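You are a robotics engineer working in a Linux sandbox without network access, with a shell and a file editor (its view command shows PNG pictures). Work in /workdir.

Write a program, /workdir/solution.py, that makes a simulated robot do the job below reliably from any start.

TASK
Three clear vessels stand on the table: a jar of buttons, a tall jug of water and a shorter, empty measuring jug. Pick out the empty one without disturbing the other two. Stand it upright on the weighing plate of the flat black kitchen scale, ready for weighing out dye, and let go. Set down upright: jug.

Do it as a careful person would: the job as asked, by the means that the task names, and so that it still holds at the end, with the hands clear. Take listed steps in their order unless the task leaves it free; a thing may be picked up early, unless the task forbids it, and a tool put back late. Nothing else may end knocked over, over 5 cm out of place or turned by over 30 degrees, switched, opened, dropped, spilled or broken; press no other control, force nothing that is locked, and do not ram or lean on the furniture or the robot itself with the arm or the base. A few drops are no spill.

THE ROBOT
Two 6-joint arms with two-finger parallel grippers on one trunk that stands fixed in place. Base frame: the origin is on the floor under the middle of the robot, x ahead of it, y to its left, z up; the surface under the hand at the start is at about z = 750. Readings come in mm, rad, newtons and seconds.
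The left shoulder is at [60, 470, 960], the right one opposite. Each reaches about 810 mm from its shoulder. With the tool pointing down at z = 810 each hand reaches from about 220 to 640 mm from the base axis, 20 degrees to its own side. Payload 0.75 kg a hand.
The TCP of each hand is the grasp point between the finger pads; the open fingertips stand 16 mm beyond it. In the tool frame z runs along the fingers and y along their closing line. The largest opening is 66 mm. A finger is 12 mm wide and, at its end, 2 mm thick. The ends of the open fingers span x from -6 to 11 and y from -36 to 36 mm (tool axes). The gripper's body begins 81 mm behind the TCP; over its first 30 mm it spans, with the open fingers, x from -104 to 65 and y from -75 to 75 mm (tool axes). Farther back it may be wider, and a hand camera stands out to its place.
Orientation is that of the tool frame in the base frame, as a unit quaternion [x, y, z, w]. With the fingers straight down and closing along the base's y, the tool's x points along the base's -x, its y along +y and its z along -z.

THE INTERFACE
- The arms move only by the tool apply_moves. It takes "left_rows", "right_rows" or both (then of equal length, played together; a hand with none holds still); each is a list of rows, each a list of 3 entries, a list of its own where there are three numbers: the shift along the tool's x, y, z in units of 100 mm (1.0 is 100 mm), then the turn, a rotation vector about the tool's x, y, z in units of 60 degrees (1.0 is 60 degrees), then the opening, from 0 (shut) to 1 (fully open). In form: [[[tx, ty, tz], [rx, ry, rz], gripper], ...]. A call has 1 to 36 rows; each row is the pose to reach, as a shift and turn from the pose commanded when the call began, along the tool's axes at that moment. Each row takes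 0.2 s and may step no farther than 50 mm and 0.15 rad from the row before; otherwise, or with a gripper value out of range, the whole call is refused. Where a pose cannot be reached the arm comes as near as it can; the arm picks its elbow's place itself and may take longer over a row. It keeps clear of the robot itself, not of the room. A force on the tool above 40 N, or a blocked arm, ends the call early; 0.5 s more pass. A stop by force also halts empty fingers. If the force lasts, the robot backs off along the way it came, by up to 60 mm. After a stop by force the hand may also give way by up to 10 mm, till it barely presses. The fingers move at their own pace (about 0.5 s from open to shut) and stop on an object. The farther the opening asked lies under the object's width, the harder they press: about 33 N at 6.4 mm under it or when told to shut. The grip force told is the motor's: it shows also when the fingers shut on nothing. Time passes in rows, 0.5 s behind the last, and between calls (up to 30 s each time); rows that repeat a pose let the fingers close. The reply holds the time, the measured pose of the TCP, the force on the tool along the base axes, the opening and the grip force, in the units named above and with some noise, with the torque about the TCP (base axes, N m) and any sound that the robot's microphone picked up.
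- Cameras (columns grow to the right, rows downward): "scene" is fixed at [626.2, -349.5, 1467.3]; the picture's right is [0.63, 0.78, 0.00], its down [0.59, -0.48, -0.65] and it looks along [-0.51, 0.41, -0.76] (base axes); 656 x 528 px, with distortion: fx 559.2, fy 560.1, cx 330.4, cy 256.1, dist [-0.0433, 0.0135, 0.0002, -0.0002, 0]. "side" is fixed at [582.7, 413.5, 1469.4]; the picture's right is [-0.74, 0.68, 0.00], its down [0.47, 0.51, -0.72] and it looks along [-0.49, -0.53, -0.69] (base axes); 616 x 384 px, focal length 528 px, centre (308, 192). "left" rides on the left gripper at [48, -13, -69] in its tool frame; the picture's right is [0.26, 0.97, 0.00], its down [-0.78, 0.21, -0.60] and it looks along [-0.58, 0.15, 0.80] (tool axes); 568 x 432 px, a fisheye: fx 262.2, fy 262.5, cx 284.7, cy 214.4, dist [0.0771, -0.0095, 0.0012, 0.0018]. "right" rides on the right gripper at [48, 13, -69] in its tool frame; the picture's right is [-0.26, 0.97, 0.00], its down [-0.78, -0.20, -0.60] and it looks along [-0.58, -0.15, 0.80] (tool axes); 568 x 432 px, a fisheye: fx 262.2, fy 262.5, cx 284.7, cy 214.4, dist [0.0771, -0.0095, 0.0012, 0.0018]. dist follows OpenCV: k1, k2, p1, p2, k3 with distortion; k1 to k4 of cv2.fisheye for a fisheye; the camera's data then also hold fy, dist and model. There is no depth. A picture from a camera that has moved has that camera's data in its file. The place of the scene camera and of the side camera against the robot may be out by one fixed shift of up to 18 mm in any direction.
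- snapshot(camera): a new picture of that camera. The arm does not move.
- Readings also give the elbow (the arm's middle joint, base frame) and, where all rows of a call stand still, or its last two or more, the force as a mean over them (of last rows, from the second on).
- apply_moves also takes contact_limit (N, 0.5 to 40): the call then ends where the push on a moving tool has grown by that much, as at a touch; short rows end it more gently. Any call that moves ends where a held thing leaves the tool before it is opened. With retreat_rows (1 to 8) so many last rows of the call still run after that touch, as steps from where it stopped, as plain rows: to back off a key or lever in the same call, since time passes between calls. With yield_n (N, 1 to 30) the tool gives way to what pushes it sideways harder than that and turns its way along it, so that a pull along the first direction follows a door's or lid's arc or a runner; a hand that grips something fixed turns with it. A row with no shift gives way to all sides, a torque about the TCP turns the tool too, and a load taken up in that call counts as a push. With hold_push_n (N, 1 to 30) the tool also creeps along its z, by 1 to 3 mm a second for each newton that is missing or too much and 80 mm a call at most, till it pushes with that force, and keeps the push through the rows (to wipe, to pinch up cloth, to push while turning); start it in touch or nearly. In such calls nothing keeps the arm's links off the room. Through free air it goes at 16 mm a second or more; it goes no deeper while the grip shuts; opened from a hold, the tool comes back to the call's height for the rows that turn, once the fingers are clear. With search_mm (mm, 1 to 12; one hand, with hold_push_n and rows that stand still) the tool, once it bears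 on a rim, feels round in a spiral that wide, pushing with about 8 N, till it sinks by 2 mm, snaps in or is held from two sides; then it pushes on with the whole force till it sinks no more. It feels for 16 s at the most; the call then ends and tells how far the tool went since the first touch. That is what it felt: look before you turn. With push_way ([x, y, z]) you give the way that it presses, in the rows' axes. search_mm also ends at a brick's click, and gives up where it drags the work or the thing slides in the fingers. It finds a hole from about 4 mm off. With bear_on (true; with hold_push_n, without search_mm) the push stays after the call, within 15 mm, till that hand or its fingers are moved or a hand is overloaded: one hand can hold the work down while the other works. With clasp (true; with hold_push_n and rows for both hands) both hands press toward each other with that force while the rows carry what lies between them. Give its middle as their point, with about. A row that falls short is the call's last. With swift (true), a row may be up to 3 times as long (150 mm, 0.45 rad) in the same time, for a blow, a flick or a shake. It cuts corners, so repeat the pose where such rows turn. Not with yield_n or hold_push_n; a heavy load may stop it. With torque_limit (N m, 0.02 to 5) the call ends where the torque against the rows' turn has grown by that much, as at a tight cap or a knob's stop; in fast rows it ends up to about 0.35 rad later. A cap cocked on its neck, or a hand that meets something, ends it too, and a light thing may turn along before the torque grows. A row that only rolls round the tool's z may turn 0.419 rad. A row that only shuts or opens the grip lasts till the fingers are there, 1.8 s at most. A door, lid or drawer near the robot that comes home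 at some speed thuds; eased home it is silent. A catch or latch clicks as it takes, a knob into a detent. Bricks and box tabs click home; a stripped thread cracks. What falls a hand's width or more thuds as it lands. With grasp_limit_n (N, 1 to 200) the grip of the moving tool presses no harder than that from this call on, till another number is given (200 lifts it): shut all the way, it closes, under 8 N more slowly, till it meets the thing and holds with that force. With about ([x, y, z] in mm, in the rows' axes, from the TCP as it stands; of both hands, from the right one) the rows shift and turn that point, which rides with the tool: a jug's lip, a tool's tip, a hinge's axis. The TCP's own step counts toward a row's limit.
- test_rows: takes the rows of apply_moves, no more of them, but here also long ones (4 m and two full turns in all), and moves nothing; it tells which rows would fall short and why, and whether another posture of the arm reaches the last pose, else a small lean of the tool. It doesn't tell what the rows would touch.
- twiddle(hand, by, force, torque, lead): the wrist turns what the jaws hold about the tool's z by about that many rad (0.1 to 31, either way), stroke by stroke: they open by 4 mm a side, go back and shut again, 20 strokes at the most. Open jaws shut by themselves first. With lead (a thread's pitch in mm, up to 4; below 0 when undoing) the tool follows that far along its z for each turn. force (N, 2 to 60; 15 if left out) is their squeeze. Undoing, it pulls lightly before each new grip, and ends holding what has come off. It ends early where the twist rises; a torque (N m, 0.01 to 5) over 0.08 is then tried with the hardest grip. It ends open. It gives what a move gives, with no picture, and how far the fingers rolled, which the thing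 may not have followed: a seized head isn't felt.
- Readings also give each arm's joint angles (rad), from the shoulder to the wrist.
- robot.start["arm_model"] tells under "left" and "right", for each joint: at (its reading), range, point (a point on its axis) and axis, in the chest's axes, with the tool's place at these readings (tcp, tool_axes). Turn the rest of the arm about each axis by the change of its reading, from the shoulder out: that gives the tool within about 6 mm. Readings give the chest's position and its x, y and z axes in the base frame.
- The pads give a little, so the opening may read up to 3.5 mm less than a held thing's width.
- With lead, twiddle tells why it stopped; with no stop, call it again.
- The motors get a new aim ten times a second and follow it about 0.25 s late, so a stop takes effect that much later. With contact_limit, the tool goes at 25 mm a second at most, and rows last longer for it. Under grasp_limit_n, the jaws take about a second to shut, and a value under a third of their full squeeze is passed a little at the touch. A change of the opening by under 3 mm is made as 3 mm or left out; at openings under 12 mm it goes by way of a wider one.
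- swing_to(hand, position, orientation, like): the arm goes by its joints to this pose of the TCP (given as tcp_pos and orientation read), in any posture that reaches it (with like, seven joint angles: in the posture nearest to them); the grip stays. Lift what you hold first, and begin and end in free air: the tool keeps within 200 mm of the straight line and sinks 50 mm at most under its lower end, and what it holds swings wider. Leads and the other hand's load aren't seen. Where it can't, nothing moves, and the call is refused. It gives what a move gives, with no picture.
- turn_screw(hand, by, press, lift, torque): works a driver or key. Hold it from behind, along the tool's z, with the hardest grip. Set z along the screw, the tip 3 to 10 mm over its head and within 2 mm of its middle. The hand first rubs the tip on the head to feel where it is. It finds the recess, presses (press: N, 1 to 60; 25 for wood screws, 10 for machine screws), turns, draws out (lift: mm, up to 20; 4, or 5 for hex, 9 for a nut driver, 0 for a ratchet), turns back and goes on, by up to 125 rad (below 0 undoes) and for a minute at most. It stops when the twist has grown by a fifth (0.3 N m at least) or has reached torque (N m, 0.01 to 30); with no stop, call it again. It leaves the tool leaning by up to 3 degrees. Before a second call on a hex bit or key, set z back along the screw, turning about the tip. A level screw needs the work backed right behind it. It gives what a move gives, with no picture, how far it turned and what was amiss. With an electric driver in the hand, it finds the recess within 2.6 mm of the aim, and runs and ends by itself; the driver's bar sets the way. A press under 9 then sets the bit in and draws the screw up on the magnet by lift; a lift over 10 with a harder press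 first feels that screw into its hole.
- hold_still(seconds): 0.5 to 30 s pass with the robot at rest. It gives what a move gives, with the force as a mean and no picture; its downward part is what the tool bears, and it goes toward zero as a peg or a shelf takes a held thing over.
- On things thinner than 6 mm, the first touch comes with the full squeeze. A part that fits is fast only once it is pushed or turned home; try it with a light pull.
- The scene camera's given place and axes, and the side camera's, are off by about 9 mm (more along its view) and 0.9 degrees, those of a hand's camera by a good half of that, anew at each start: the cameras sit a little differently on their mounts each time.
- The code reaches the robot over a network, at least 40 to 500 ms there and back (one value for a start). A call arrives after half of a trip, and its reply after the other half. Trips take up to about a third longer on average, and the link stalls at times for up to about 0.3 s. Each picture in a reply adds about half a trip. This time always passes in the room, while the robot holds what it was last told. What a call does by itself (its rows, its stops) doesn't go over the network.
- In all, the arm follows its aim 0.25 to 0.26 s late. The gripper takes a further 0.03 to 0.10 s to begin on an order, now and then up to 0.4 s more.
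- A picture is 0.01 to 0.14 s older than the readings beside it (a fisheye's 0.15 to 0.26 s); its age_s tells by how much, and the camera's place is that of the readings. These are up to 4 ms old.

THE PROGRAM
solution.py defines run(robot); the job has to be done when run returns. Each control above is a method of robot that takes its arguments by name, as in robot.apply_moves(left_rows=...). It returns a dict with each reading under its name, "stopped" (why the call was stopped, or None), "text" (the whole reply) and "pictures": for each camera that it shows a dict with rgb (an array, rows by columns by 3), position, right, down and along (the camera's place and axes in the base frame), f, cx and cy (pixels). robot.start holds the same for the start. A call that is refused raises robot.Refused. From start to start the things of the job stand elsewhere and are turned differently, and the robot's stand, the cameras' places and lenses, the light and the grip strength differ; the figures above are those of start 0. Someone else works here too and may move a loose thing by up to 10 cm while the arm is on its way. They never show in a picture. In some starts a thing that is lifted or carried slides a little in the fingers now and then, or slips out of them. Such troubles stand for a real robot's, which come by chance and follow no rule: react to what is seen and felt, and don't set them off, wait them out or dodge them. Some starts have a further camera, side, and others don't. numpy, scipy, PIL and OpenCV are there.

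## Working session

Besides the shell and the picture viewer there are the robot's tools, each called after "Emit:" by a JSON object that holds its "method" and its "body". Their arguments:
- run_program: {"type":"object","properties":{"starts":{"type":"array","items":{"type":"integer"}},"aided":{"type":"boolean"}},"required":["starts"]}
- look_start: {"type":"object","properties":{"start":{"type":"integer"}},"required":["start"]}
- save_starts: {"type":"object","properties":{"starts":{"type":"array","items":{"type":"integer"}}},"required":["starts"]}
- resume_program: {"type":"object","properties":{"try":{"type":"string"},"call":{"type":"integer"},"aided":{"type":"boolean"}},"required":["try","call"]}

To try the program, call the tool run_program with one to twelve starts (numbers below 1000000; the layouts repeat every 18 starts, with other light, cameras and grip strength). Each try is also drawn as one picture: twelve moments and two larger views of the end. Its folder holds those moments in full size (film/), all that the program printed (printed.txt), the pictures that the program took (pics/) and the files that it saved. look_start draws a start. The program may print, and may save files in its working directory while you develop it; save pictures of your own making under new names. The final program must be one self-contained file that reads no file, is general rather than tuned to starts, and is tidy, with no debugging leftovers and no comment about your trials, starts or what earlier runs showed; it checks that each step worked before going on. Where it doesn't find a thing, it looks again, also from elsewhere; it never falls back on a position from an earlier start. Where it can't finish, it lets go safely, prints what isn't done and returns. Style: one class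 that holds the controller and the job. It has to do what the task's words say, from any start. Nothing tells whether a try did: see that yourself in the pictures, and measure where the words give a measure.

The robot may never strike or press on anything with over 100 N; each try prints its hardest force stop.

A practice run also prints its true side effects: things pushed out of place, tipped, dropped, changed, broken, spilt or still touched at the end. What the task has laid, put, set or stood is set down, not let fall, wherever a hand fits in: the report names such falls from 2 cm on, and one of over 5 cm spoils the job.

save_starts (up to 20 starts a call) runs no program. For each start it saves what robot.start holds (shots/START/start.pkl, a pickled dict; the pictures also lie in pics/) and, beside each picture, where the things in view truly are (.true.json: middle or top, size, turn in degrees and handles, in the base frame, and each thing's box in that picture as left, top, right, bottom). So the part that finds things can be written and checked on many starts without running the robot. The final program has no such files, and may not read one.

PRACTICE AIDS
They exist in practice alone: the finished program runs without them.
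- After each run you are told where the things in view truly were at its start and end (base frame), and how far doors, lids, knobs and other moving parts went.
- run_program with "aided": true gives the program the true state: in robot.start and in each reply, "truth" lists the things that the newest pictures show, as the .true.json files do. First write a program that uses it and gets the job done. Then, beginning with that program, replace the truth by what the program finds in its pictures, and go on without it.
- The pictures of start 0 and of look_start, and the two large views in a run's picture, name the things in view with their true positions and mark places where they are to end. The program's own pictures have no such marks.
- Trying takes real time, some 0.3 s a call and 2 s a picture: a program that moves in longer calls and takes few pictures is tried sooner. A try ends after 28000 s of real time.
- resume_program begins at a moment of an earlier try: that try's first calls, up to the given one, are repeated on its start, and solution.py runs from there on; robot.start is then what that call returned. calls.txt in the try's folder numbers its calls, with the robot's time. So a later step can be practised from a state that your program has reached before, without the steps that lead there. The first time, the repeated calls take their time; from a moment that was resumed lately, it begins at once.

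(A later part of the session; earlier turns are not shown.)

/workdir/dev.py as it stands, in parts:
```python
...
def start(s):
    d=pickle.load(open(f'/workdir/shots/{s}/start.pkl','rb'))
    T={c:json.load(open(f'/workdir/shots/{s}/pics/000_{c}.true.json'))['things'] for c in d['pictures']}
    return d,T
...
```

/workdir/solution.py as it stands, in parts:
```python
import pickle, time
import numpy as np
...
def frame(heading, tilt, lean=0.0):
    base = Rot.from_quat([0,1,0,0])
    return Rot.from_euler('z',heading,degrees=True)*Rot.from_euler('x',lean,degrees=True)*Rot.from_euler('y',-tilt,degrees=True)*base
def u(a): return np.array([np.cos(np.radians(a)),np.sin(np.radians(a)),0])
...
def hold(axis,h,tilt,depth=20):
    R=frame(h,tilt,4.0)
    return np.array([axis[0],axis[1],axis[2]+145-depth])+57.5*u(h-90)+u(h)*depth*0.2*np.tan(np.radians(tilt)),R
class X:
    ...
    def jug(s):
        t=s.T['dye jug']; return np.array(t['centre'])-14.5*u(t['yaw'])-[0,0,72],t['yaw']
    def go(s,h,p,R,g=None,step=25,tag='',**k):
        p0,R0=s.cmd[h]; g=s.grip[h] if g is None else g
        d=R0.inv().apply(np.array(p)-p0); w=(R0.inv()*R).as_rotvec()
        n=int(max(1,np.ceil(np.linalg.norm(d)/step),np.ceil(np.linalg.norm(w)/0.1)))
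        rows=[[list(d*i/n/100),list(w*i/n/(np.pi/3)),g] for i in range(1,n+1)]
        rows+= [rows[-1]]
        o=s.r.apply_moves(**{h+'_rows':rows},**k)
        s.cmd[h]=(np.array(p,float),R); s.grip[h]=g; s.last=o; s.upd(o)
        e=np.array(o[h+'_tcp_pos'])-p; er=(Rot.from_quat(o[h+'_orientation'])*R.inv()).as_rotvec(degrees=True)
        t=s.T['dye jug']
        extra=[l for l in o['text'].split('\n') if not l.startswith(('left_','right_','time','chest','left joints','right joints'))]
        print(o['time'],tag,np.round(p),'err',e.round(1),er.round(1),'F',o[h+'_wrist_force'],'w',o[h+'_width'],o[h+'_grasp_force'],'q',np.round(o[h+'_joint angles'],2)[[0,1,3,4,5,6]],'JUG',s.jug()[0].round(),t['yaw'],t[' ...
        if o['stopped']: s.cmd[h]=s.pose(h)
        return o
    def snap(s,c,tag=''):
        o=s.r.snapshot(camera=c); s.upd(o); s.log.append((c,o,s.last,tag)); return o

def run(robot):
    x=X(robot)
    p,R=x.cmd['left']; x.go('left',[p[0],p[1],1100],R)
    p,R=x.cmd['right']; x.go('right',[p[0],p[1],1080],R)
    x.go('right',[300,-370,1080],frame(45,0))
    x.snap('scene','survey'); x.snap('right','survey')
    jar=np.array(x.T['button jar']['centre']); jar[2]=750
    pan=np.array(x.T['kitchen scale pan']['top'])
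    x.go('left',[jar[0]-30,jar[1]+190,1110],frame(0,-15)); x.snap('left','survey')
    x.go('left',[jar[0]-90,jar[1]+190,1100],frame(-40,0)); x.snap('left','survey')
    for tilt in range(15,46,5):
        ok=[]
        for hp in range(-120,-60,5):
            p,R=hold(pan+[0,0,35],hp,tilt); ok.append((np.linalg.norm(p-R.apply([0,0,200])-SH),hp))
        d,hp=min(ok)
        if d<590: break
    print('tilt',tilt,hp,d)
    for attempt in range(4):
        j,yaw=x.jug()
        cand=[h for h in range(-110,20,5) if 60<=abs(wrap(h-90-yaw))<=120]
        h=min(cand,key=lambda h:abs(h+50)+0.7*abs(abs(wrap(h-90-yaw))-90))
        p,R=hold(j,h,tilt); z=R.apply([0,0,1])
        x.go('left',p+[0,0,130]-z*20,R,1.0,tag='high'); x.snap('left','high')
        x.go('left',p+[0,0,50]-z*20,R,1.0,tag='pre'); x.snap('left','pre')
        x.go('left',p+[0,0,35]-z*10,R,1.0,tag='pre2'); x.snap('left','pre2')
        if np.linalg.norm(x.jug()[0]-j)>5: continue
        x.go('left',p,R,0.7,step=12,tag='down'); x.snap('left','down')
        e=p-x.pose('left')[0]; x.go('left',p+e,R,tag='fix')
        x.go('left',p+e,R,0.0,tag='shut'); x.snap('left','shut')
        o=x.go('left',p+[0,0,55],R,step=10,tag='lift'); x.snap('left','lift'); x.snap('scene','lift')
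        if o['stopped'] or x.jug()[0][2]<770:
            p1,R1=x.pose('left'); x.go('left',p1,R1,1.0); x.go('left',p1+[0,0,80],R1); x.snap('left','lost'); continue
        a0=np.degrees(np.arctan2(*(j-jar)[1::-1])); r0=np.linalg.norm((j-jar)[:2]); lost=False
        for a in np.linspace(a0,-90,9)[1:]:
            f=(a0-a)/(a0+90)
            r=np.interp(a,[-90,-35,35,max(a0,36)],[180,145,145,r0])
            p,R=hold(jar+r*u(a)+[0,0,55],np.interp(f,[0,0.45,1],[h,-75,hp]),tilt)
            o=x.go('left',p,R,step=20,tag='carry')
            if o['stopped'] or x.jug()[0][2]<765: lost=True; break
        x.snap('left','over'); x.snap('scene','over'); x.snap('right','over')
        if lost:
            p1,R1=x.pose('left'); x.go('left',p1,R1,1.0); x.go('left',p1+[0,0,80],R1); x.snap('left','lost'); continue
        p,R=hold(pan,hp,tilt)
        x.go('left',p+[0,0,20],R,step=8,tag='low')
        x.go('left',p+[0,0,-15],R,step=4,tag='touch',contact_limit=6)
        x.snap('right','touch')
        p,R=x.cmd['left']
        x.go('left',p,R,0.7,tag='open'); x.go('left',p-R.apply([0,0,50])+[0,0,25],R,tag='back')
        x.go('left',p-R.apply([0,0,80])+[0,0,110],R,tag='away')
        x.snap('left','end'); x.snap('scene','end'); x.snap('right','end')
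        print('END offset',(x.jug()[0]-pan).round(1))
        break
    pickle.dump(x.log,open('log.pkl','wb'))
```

```bash
cd /workdir; head -18 runs/003_start1/printed.txt | cut -c1-190; head -16 runs/003_start7/printed.txt | tail -11| cut -c1-190; cat > sheet.py <<'E'
import pickle,sys,cv2,numpy as np
L=pickle.load(open(sys.argv[1]+'/log.pkl','rb'))
sel=sys.argv[2:] 
ims=[]
for i,(c,o,last,tag) in enumerate(L):
    if sel and str(i) not in sel: continue
    im=cv2.resize(o['pictures'][c]['rgb'][:,:,::-1],(480,366),interpolation=cv2.INTER_AREA)
    cv2.putText(im,f'{i} {c} {tag}',(5,20),0,0.6,(0,255,0),2); ims.append(im)
while len(ims)%4: ims.append(np.zeros_like(ims[0]))
cv2.imwrite('v/a.png',np.vstack([np.hstack(ims[i:i+4]) for i in range(0,len(ims),4)]))
E
python3 sheet.py runs/003_start1
```

```text
1.2  [ 316.  159. 1100.] err [-1.6  2.1  1.8] [-0.2 -0.1  0.1] F [-9.9, 13.6, -11.2] w 65.9 0.1 q [0.88 0.16 1.23 0.   1.76 0.88] JUG [286. 192. 750.] -83.0 0  
2.2  [ 270. -105. 1080.] err [-0.5 -1.2  0.5] [0. 0. 0.] F [-8.3, -15.2, -10.7] w 65.9 0.2 q [1.05 0.22 1.21 0.   1.72 1.05] JUG [286. 192. 750.] -83.0 0  
5.2  [ 300 -370 1080] err [ 3.3  1.8 -1.9] [ 0.4  0.5 -0.1] F [11.9, 6.7, 5.4] w 65.9 0.1 q [ 0.39 -0.31  1.83  0.01  1.62 -0.4 ] JUG [286. 192. 750.] -83.0 0  
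6.9  [ 310.  180. 1110.] err [-1.6  1.3  2.6] [-0.5 -0.4  0.1] F [-12.3, 11.0, -11.2] w 65.9 0.2 q [0.77 0.21 1.14 0.2  1.96 0.83] JUG [286. 192. 750.] -83.0 0  
9.4  [ 250.  180. 1100.] err [ 1.8 -1.5 -3.4] [0.7 0.5 0.5] F [9.4, -11.6, 8.6] w 65.9 0.0 q [ 0.99 -0.02  1.47  0.    1.7   0.3 ] JUG [286. 192. 750.] -83.0 0  
tilt 40 -95 586.197950853306
12.0 high [ 233.  167. 1020.] err [ 0.8 -0.4 -1.8] [ 0.6 -0.1  0.3] F [3.4, -10.9, 3.7] w 65.9 0.0 q [ 1.16 -0.4   2.26 -0.32  0.63  0.37] JUG [286. 192. 750.] -83.0 0  
13.9 pre [233. 167. 940.] err [ 0.6 -0.9  6.3] [-0.5 -0.5  0. ] F [-1.6, -3.0, 7.7] w 65.9 0.1 q [ 1.16 -0.28  2.44 -0.58  0.34  0.66] JUG [286. 192. 750.] -83.0 0  
15.1 pre2 [237. 162. 918.] err [ 1.6 -1.7  7.3] [-0.7 -0.7  0. ] F [-2.5, -1.3, 6.9] w 65.9 0.0 q [ 1.15 -0.2   2.46 -0.78  0.26  0.86] JUG [286. 192. 750.] -83.0 0  
16.8 down [241. 157. 875.] err [ 2.5 -3.9  7.2] [-0.7 -0.8  0.2] F [-1.3, -2.3, 3.3] w 45.9 0.0 q [ 1.14 -0.05  2.49 -1.58  0.18  1.68] JUG [286. 192. 750.] -83.0 0  
17.9 fix [239. 161. 868.] err [ 2.3 -2.9  7.3] [-0.7 -0.7  0.1] F [1.9, -1.3, 3.6] w 45.9 0.1 q [ 1.14 -0.04  2.52 -1.77  0.18  1.87] JUG [286. 192. 750.] -83.0 0  
19.1 shut [239. 161. 868.] err [ 2.1 -2.9  6.8] [-0.8 -0.5  0.1] F [-2.2, -0.8, 3.6] w 7.3 33.1 q [ 1.14 -0.04  2.52 -1.78  0.18  1.88] JUG [291. 212. 754.] -67.0 3  
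21.5 lift [241. 157. 930.] err [-0.6  3.7 -8.6] [1.2 0.5 0.4] F [2.8, 0.9, -10.9] w 7.0 33.6 q [ 1.14 -0.18  2.44 -0.66  0.29  0.74] JUG [283. 217. 794.] -68.0 1  
23.6 carry [322. 143. 930.] err [-2.6  1.4  1.6] [-0. -0. -0.] F [-10.2, 8.4, -1.2] w 7.0 32.8 q [ 0.86 -0.04  2.25  0.29  0.25 -0.47] JUG [360. 191. 803.] -75.0 2  
25.1 carry [380. 100. 930.] err [-3.7  1.6  0.5] [0.2 0.2 0.2] F [-11.8, 9.4, -1.3] w 7.0 32.8 q [ 0.79  0.17  1.97  0.52  0.37 -0.82] JUG [421. 142. 803.] -81.0 2  
26.8 carry [410.  45. 930.] err [-0.8  3.8 -0.6] [ 0.  -0.1  0.4] F [-11.7, 11.6, -2.3] w 7.0 33.5 q [ 0.79  0.35  1.7   0.52  0.48 -0.87] JUG [456.  84. 802.] -87.0 3  
28.1 carry [429.  -8. 930.] err [-0.9  3.2 -1.4] [0.2 0.4 0.2] F [-12.3, 14.4, -3.3] w 7.0 33.5 q [ 0.82  0.52  1.41  0.49  0.62 -0.86] JUG [478.  27. 801.] -92.0 3  
29.6 carry [422. -64. 930.] err [-0.5  3.1 -2.1] [0.4 0.2 0.3] F [-15.8, 17.6, -3.0] w 7.0 32.9 q [ 0.89  0.68  1.15  0.43  0.72 -0.79] JUG [475. -32. 801.] -97.0 3  
tilt 15 -120 561.5354318484826
14.5 high [ 228.  186. 1024.] err [-0.5  0.6  5.8] [-0.4 -0.6  0. ] F [0.7, -0.4, 5.6] w 65.9 0.1 q [ 1.17 -0.22  1.93 -0.23  1.25  0.69] JUG [261. 235. 750.] -2.0 0  
16.5 pre [228. 186. 944.] err [-0.  -1.8  6.1] [-0.6 -0.7 -0.3] F [-0.8, -2.5, 6.2] w 65.9 0.1 q [ 1.17 -0.13  2.13 -0.26  0.98  0.76] JUG [261. 235. 750.] -2.0 0  
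18.0 pre2 [230. 185. 920.] err [ 0.3 -2.2  5.8] [-0.6 -0.7 -0.3] F [-0.3, -0.6, 6.2] w 65.9 0.1 q [ 1.16 -0.09  2.17 -0.28  0.89  0.78] JUG [261. 235. 750.] -2.0 0  
19.9 down [233. 184. 875.] err [ 1.8 -2.   6. ] [-0.5 -0.7 -0.1] F [0.8, -2.3, 6.7] w 46.0 0.0 q [ 1.15  0.01  2.23 -0.32  0.74  0.84] JUG [261. 235. 750.] -2.0 0  
21.4 fix [231. 186. 869.] err [ 2.9 -1.9  5.9] [-0.5 -0.7  0. ] F [0.2, -2.2, 6.4] w 46.0 0.1 q [ 1.15  0.02  2.25 -0.33  0.72  0.86] JUG [261. 235. 750.] -2.0 0  
22.6 shut [231. 186. 869.] err [ 3.8 -0.9  5.5] [-0.4 -1.1 -0.2] F [0.5, -0.3, 8.1] w 2.5 32.8 q [ 1.15  0.02  2.25 -0.34  0.72  0.86] JUG [253. 240. 751.] 10.0 0  
25.2 lift [233. 184. 930.] err [ 0.3  2.8 -8.8] [1.3 0.  0.4] F [1.5, -0.5, -11.7] w 2.3 32.7 q [ 1.15 -0.07  2.16 -0.28  0.92  0.78] JUG [247. 240. 795.] 10.0 2  
27.6 carry [294. 205. 930.] err [-2.7  3.2 -3.6] [0.6 0.3 0.2] F [-5.7, 3.5, -4.7] w 2.3 32.9 q [ 0.91 -0.07  2.14 -0.15  0.84  0.25] JUG [319. 254. 800.] -3.0 4  
29.4 carry [354. 196. 930.] err [-2.3  1.9  1. ] [ 0.1 -0.2  0.1] F [-10.3, 7.7, -4.5] w 2.3 32.7 q [ 0.76  0.06  1.97 -0.03  0.84 -0.19] JUG [389. 235. 806.] -15.0 4  
30.9 carry [399. 162. 930.] err [-2.1  1.3  1. ] [ 0.  -0.   0.3] F [-11.2, 10.1, -3.7] w 2.3 32.4 q [ 0.72  0.23  1.74  0.07  0.91 -0.5 ] JUG [442. 191. 807.] -28.0 4  
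```

View /workdir/v/a.png

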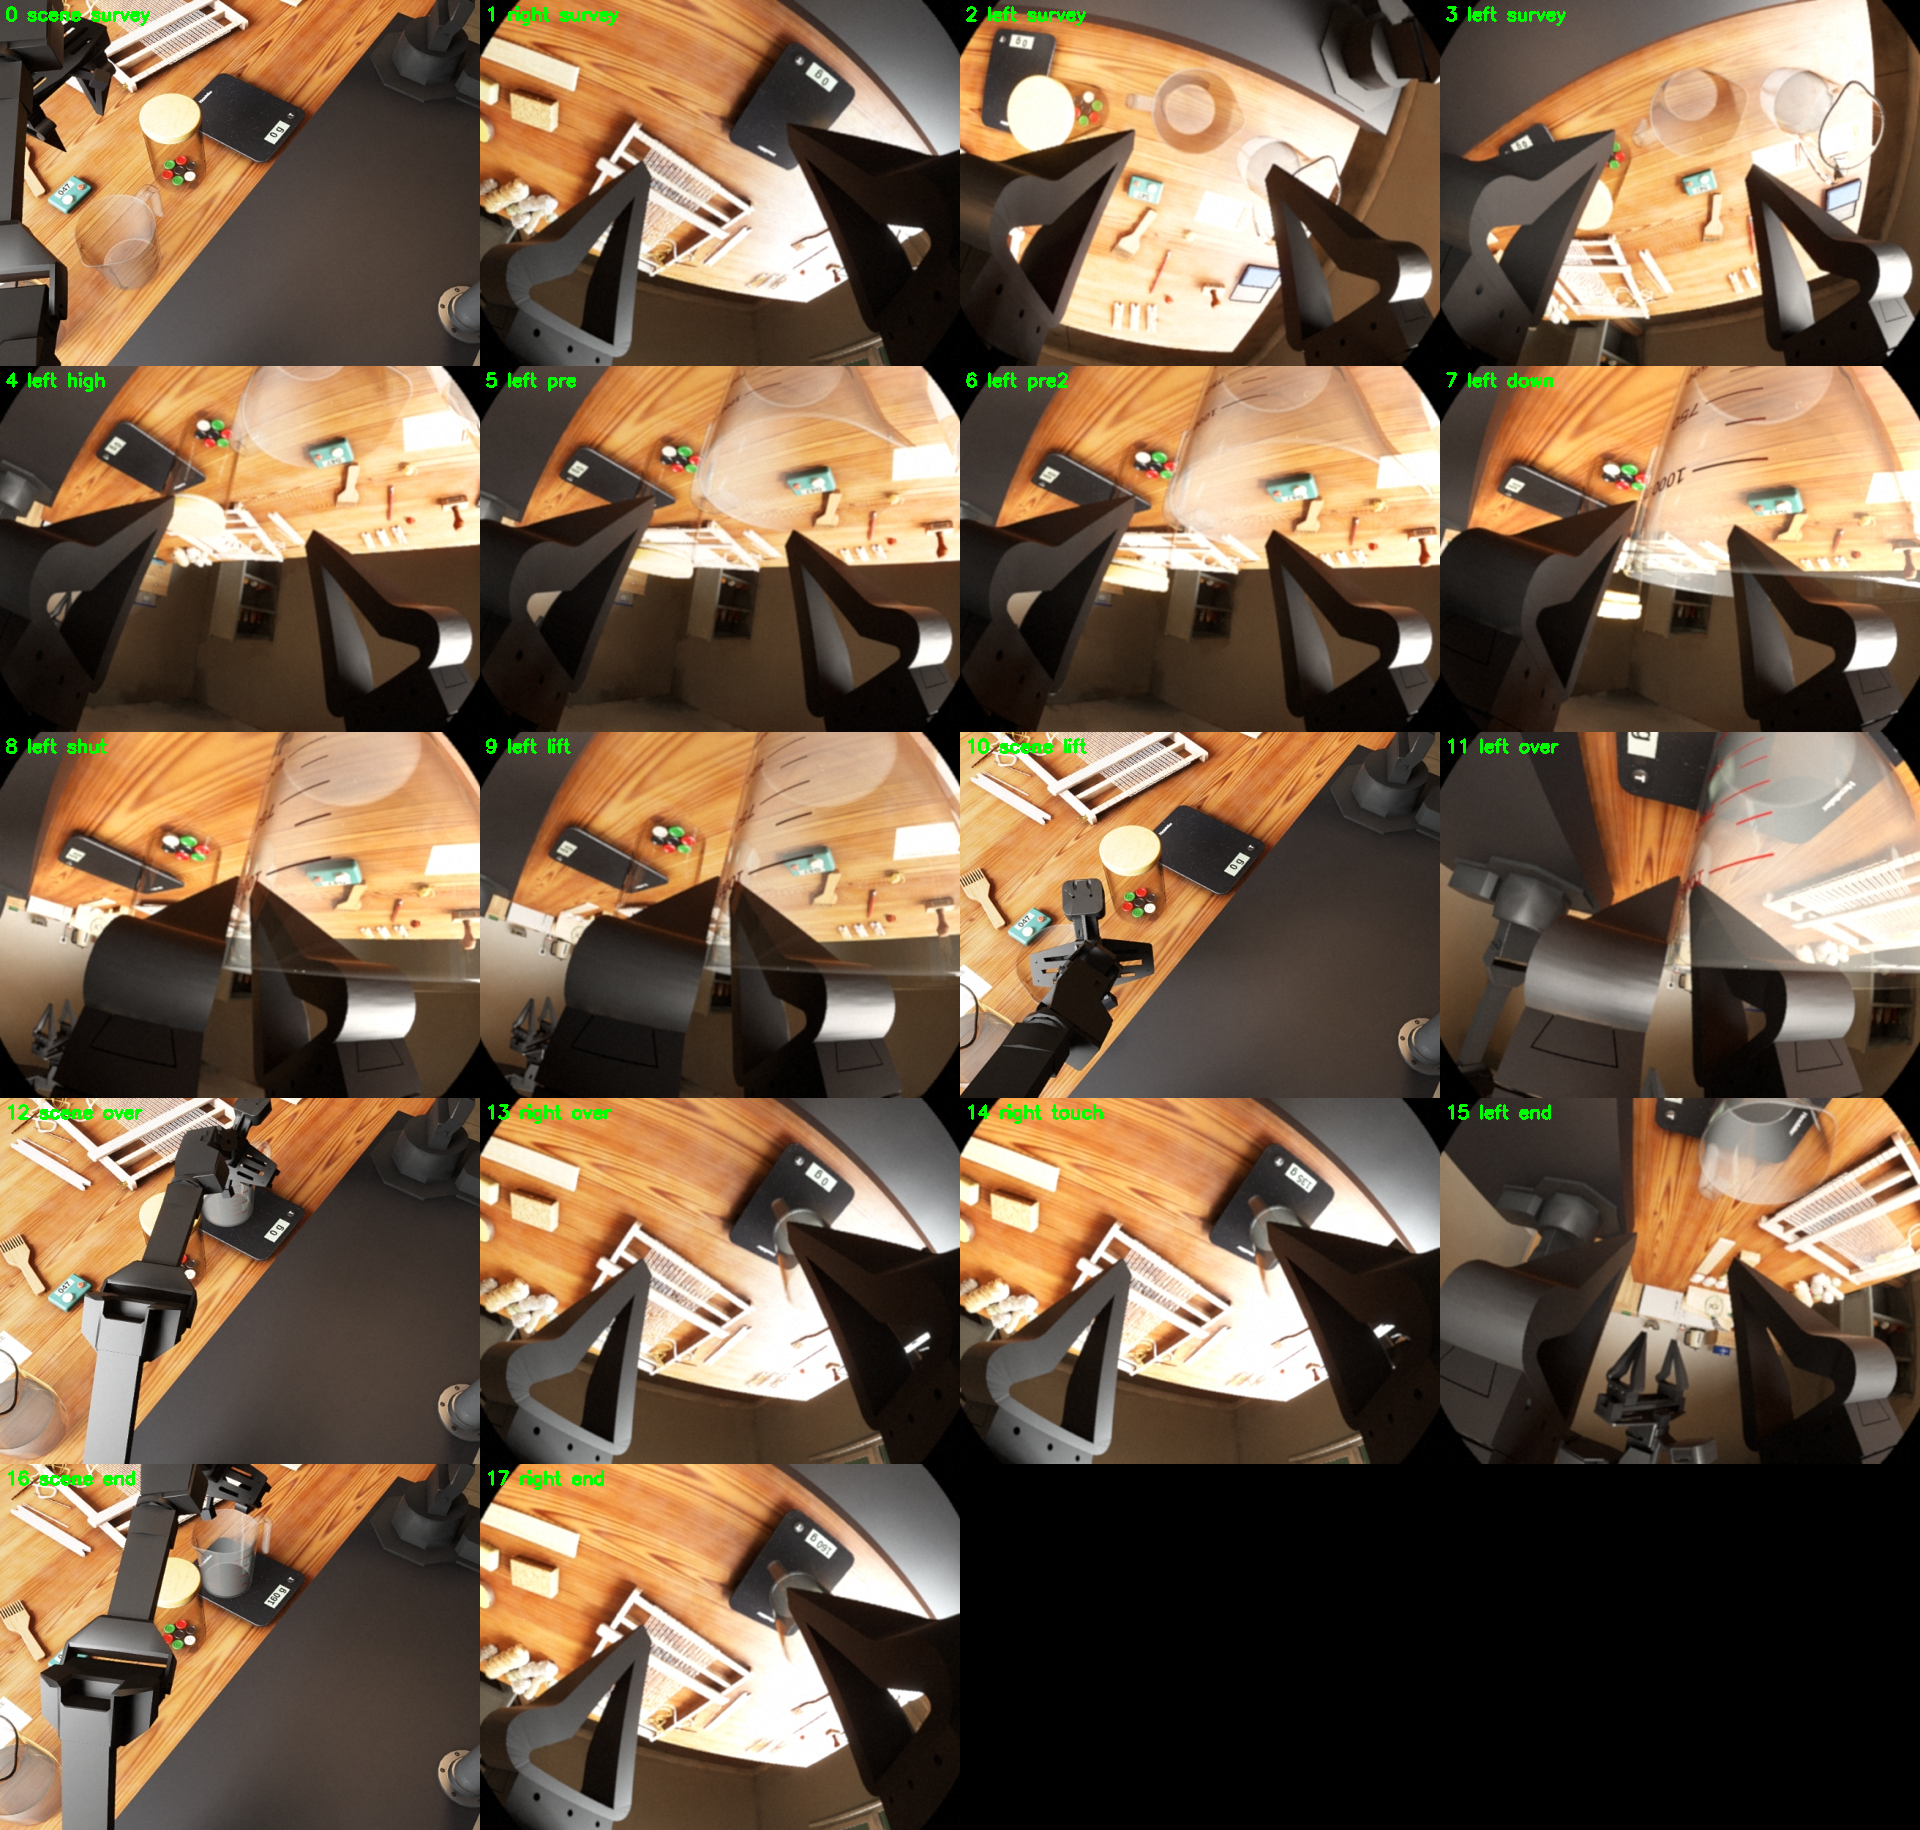

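```bash
cd /workdir; python3 - <<'E'
s=open('solution.py').read()
s=s.replace("import pickle, time","import pickle, time, builtins\nLOG=[]\ndef print(*a): LOG.append(' '.join(str(x) for x in a))")
s=s.replace("u(h)*depth*0.2*np.tan(np.radians(tilt))","u(h)*(6+12*np.tan(np.radians(tilt)))")
a=s.index("    x.go('right',[300,-370"); b=s.index("    for tilt in range")
s=s[:a]+'''    jar=np.array(x.T['button jar']['centre']); jar[2]=750
    pan=np.array(x.T['kitchen scale pan']['top'])
    x.go('right',pan+[-20,-200,260],frame(75,25))
    x.go('left',[jar[0]-80,jar[1]+190,1150],frame(0,0)); x.snap('left','survey')
    x.snap('scene','survey'); x.snap('right','survey')
    if 'side' in robot.start['pictures']: x.snap('side','survey')
    j,yaw=x.jug()
    x.go('left',[j[0]-10,j[1]-10,1070],frame(0,-10)); x.snap('left','top')
'''+s[b:]
s=s.replace("        x.go('left',p+[0,0,130]-z*20,R,1.0,tag='high'); x.snap('left','high')\n        x.go('left',p+[0,0,50]-z*20,R,1.0,tag='pre'); x.snap('left','pre')\n        x.go('left',p+[0,0,35]-z*10,R,1.0,tag='pre2'); x.snap('left','pre2')\n",
"        x.go('left',p+[0,0,100]-z*70,R,1.0,tag='high'); x.snap('left','high')\n        x.go('left',p+[0,0,25]-z*45,R,1.0,tag='pre'); x.snap('left','pre')\n")
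s=s.replace("x.go('left',p,R,0.7,step=12,tag='down'); x.snap('left','down')","x.go('left',p,R,0.85,step=12,tag='down')")
s=s.replace("x.go('left',p+e,R,tag='fix')","x.go('left',p+e,R,tag='fix'); x.snap('left','down')")
s=s.replace("x.go('left',p+e,R,0.0,tag='shut'); x.snap('left','shut')","x.go('left',p+e,R,0.0,tag='shut')")
s=s.replace("x.snap('left','lift'); x.snap('scene','lift')","x.snap('left','lift')")
s=s.replace("        x.snap('right','touch')\n","")
s=s.replace("x.snap('left','end'); x.snap('scene','end'); x.snap('right','end')","x.go('left',[jar[0]-60,jar[1],1100],frame(-70,0),tag='home'); x.snap('left','end'); x.snap('scene','end'); x.snap('right','end')")
s=s.replace("+[0,0,110],R,tag='away')","+[0,0,80],R,tag='away')")
s=s.replace("    pickle.dump(x.log,open('log.pkl','wb'))","    pickle.dump(x.log,open('log.pkl','wb')); open('log.txt','w').write('\\n'.join(LOG)+'\\n')")
s=s.replace("extra or '')","(extra if not o['stopped'] else '') or '')")
open('solution.py','w').write(s)
E
```

```text
(no output)
```

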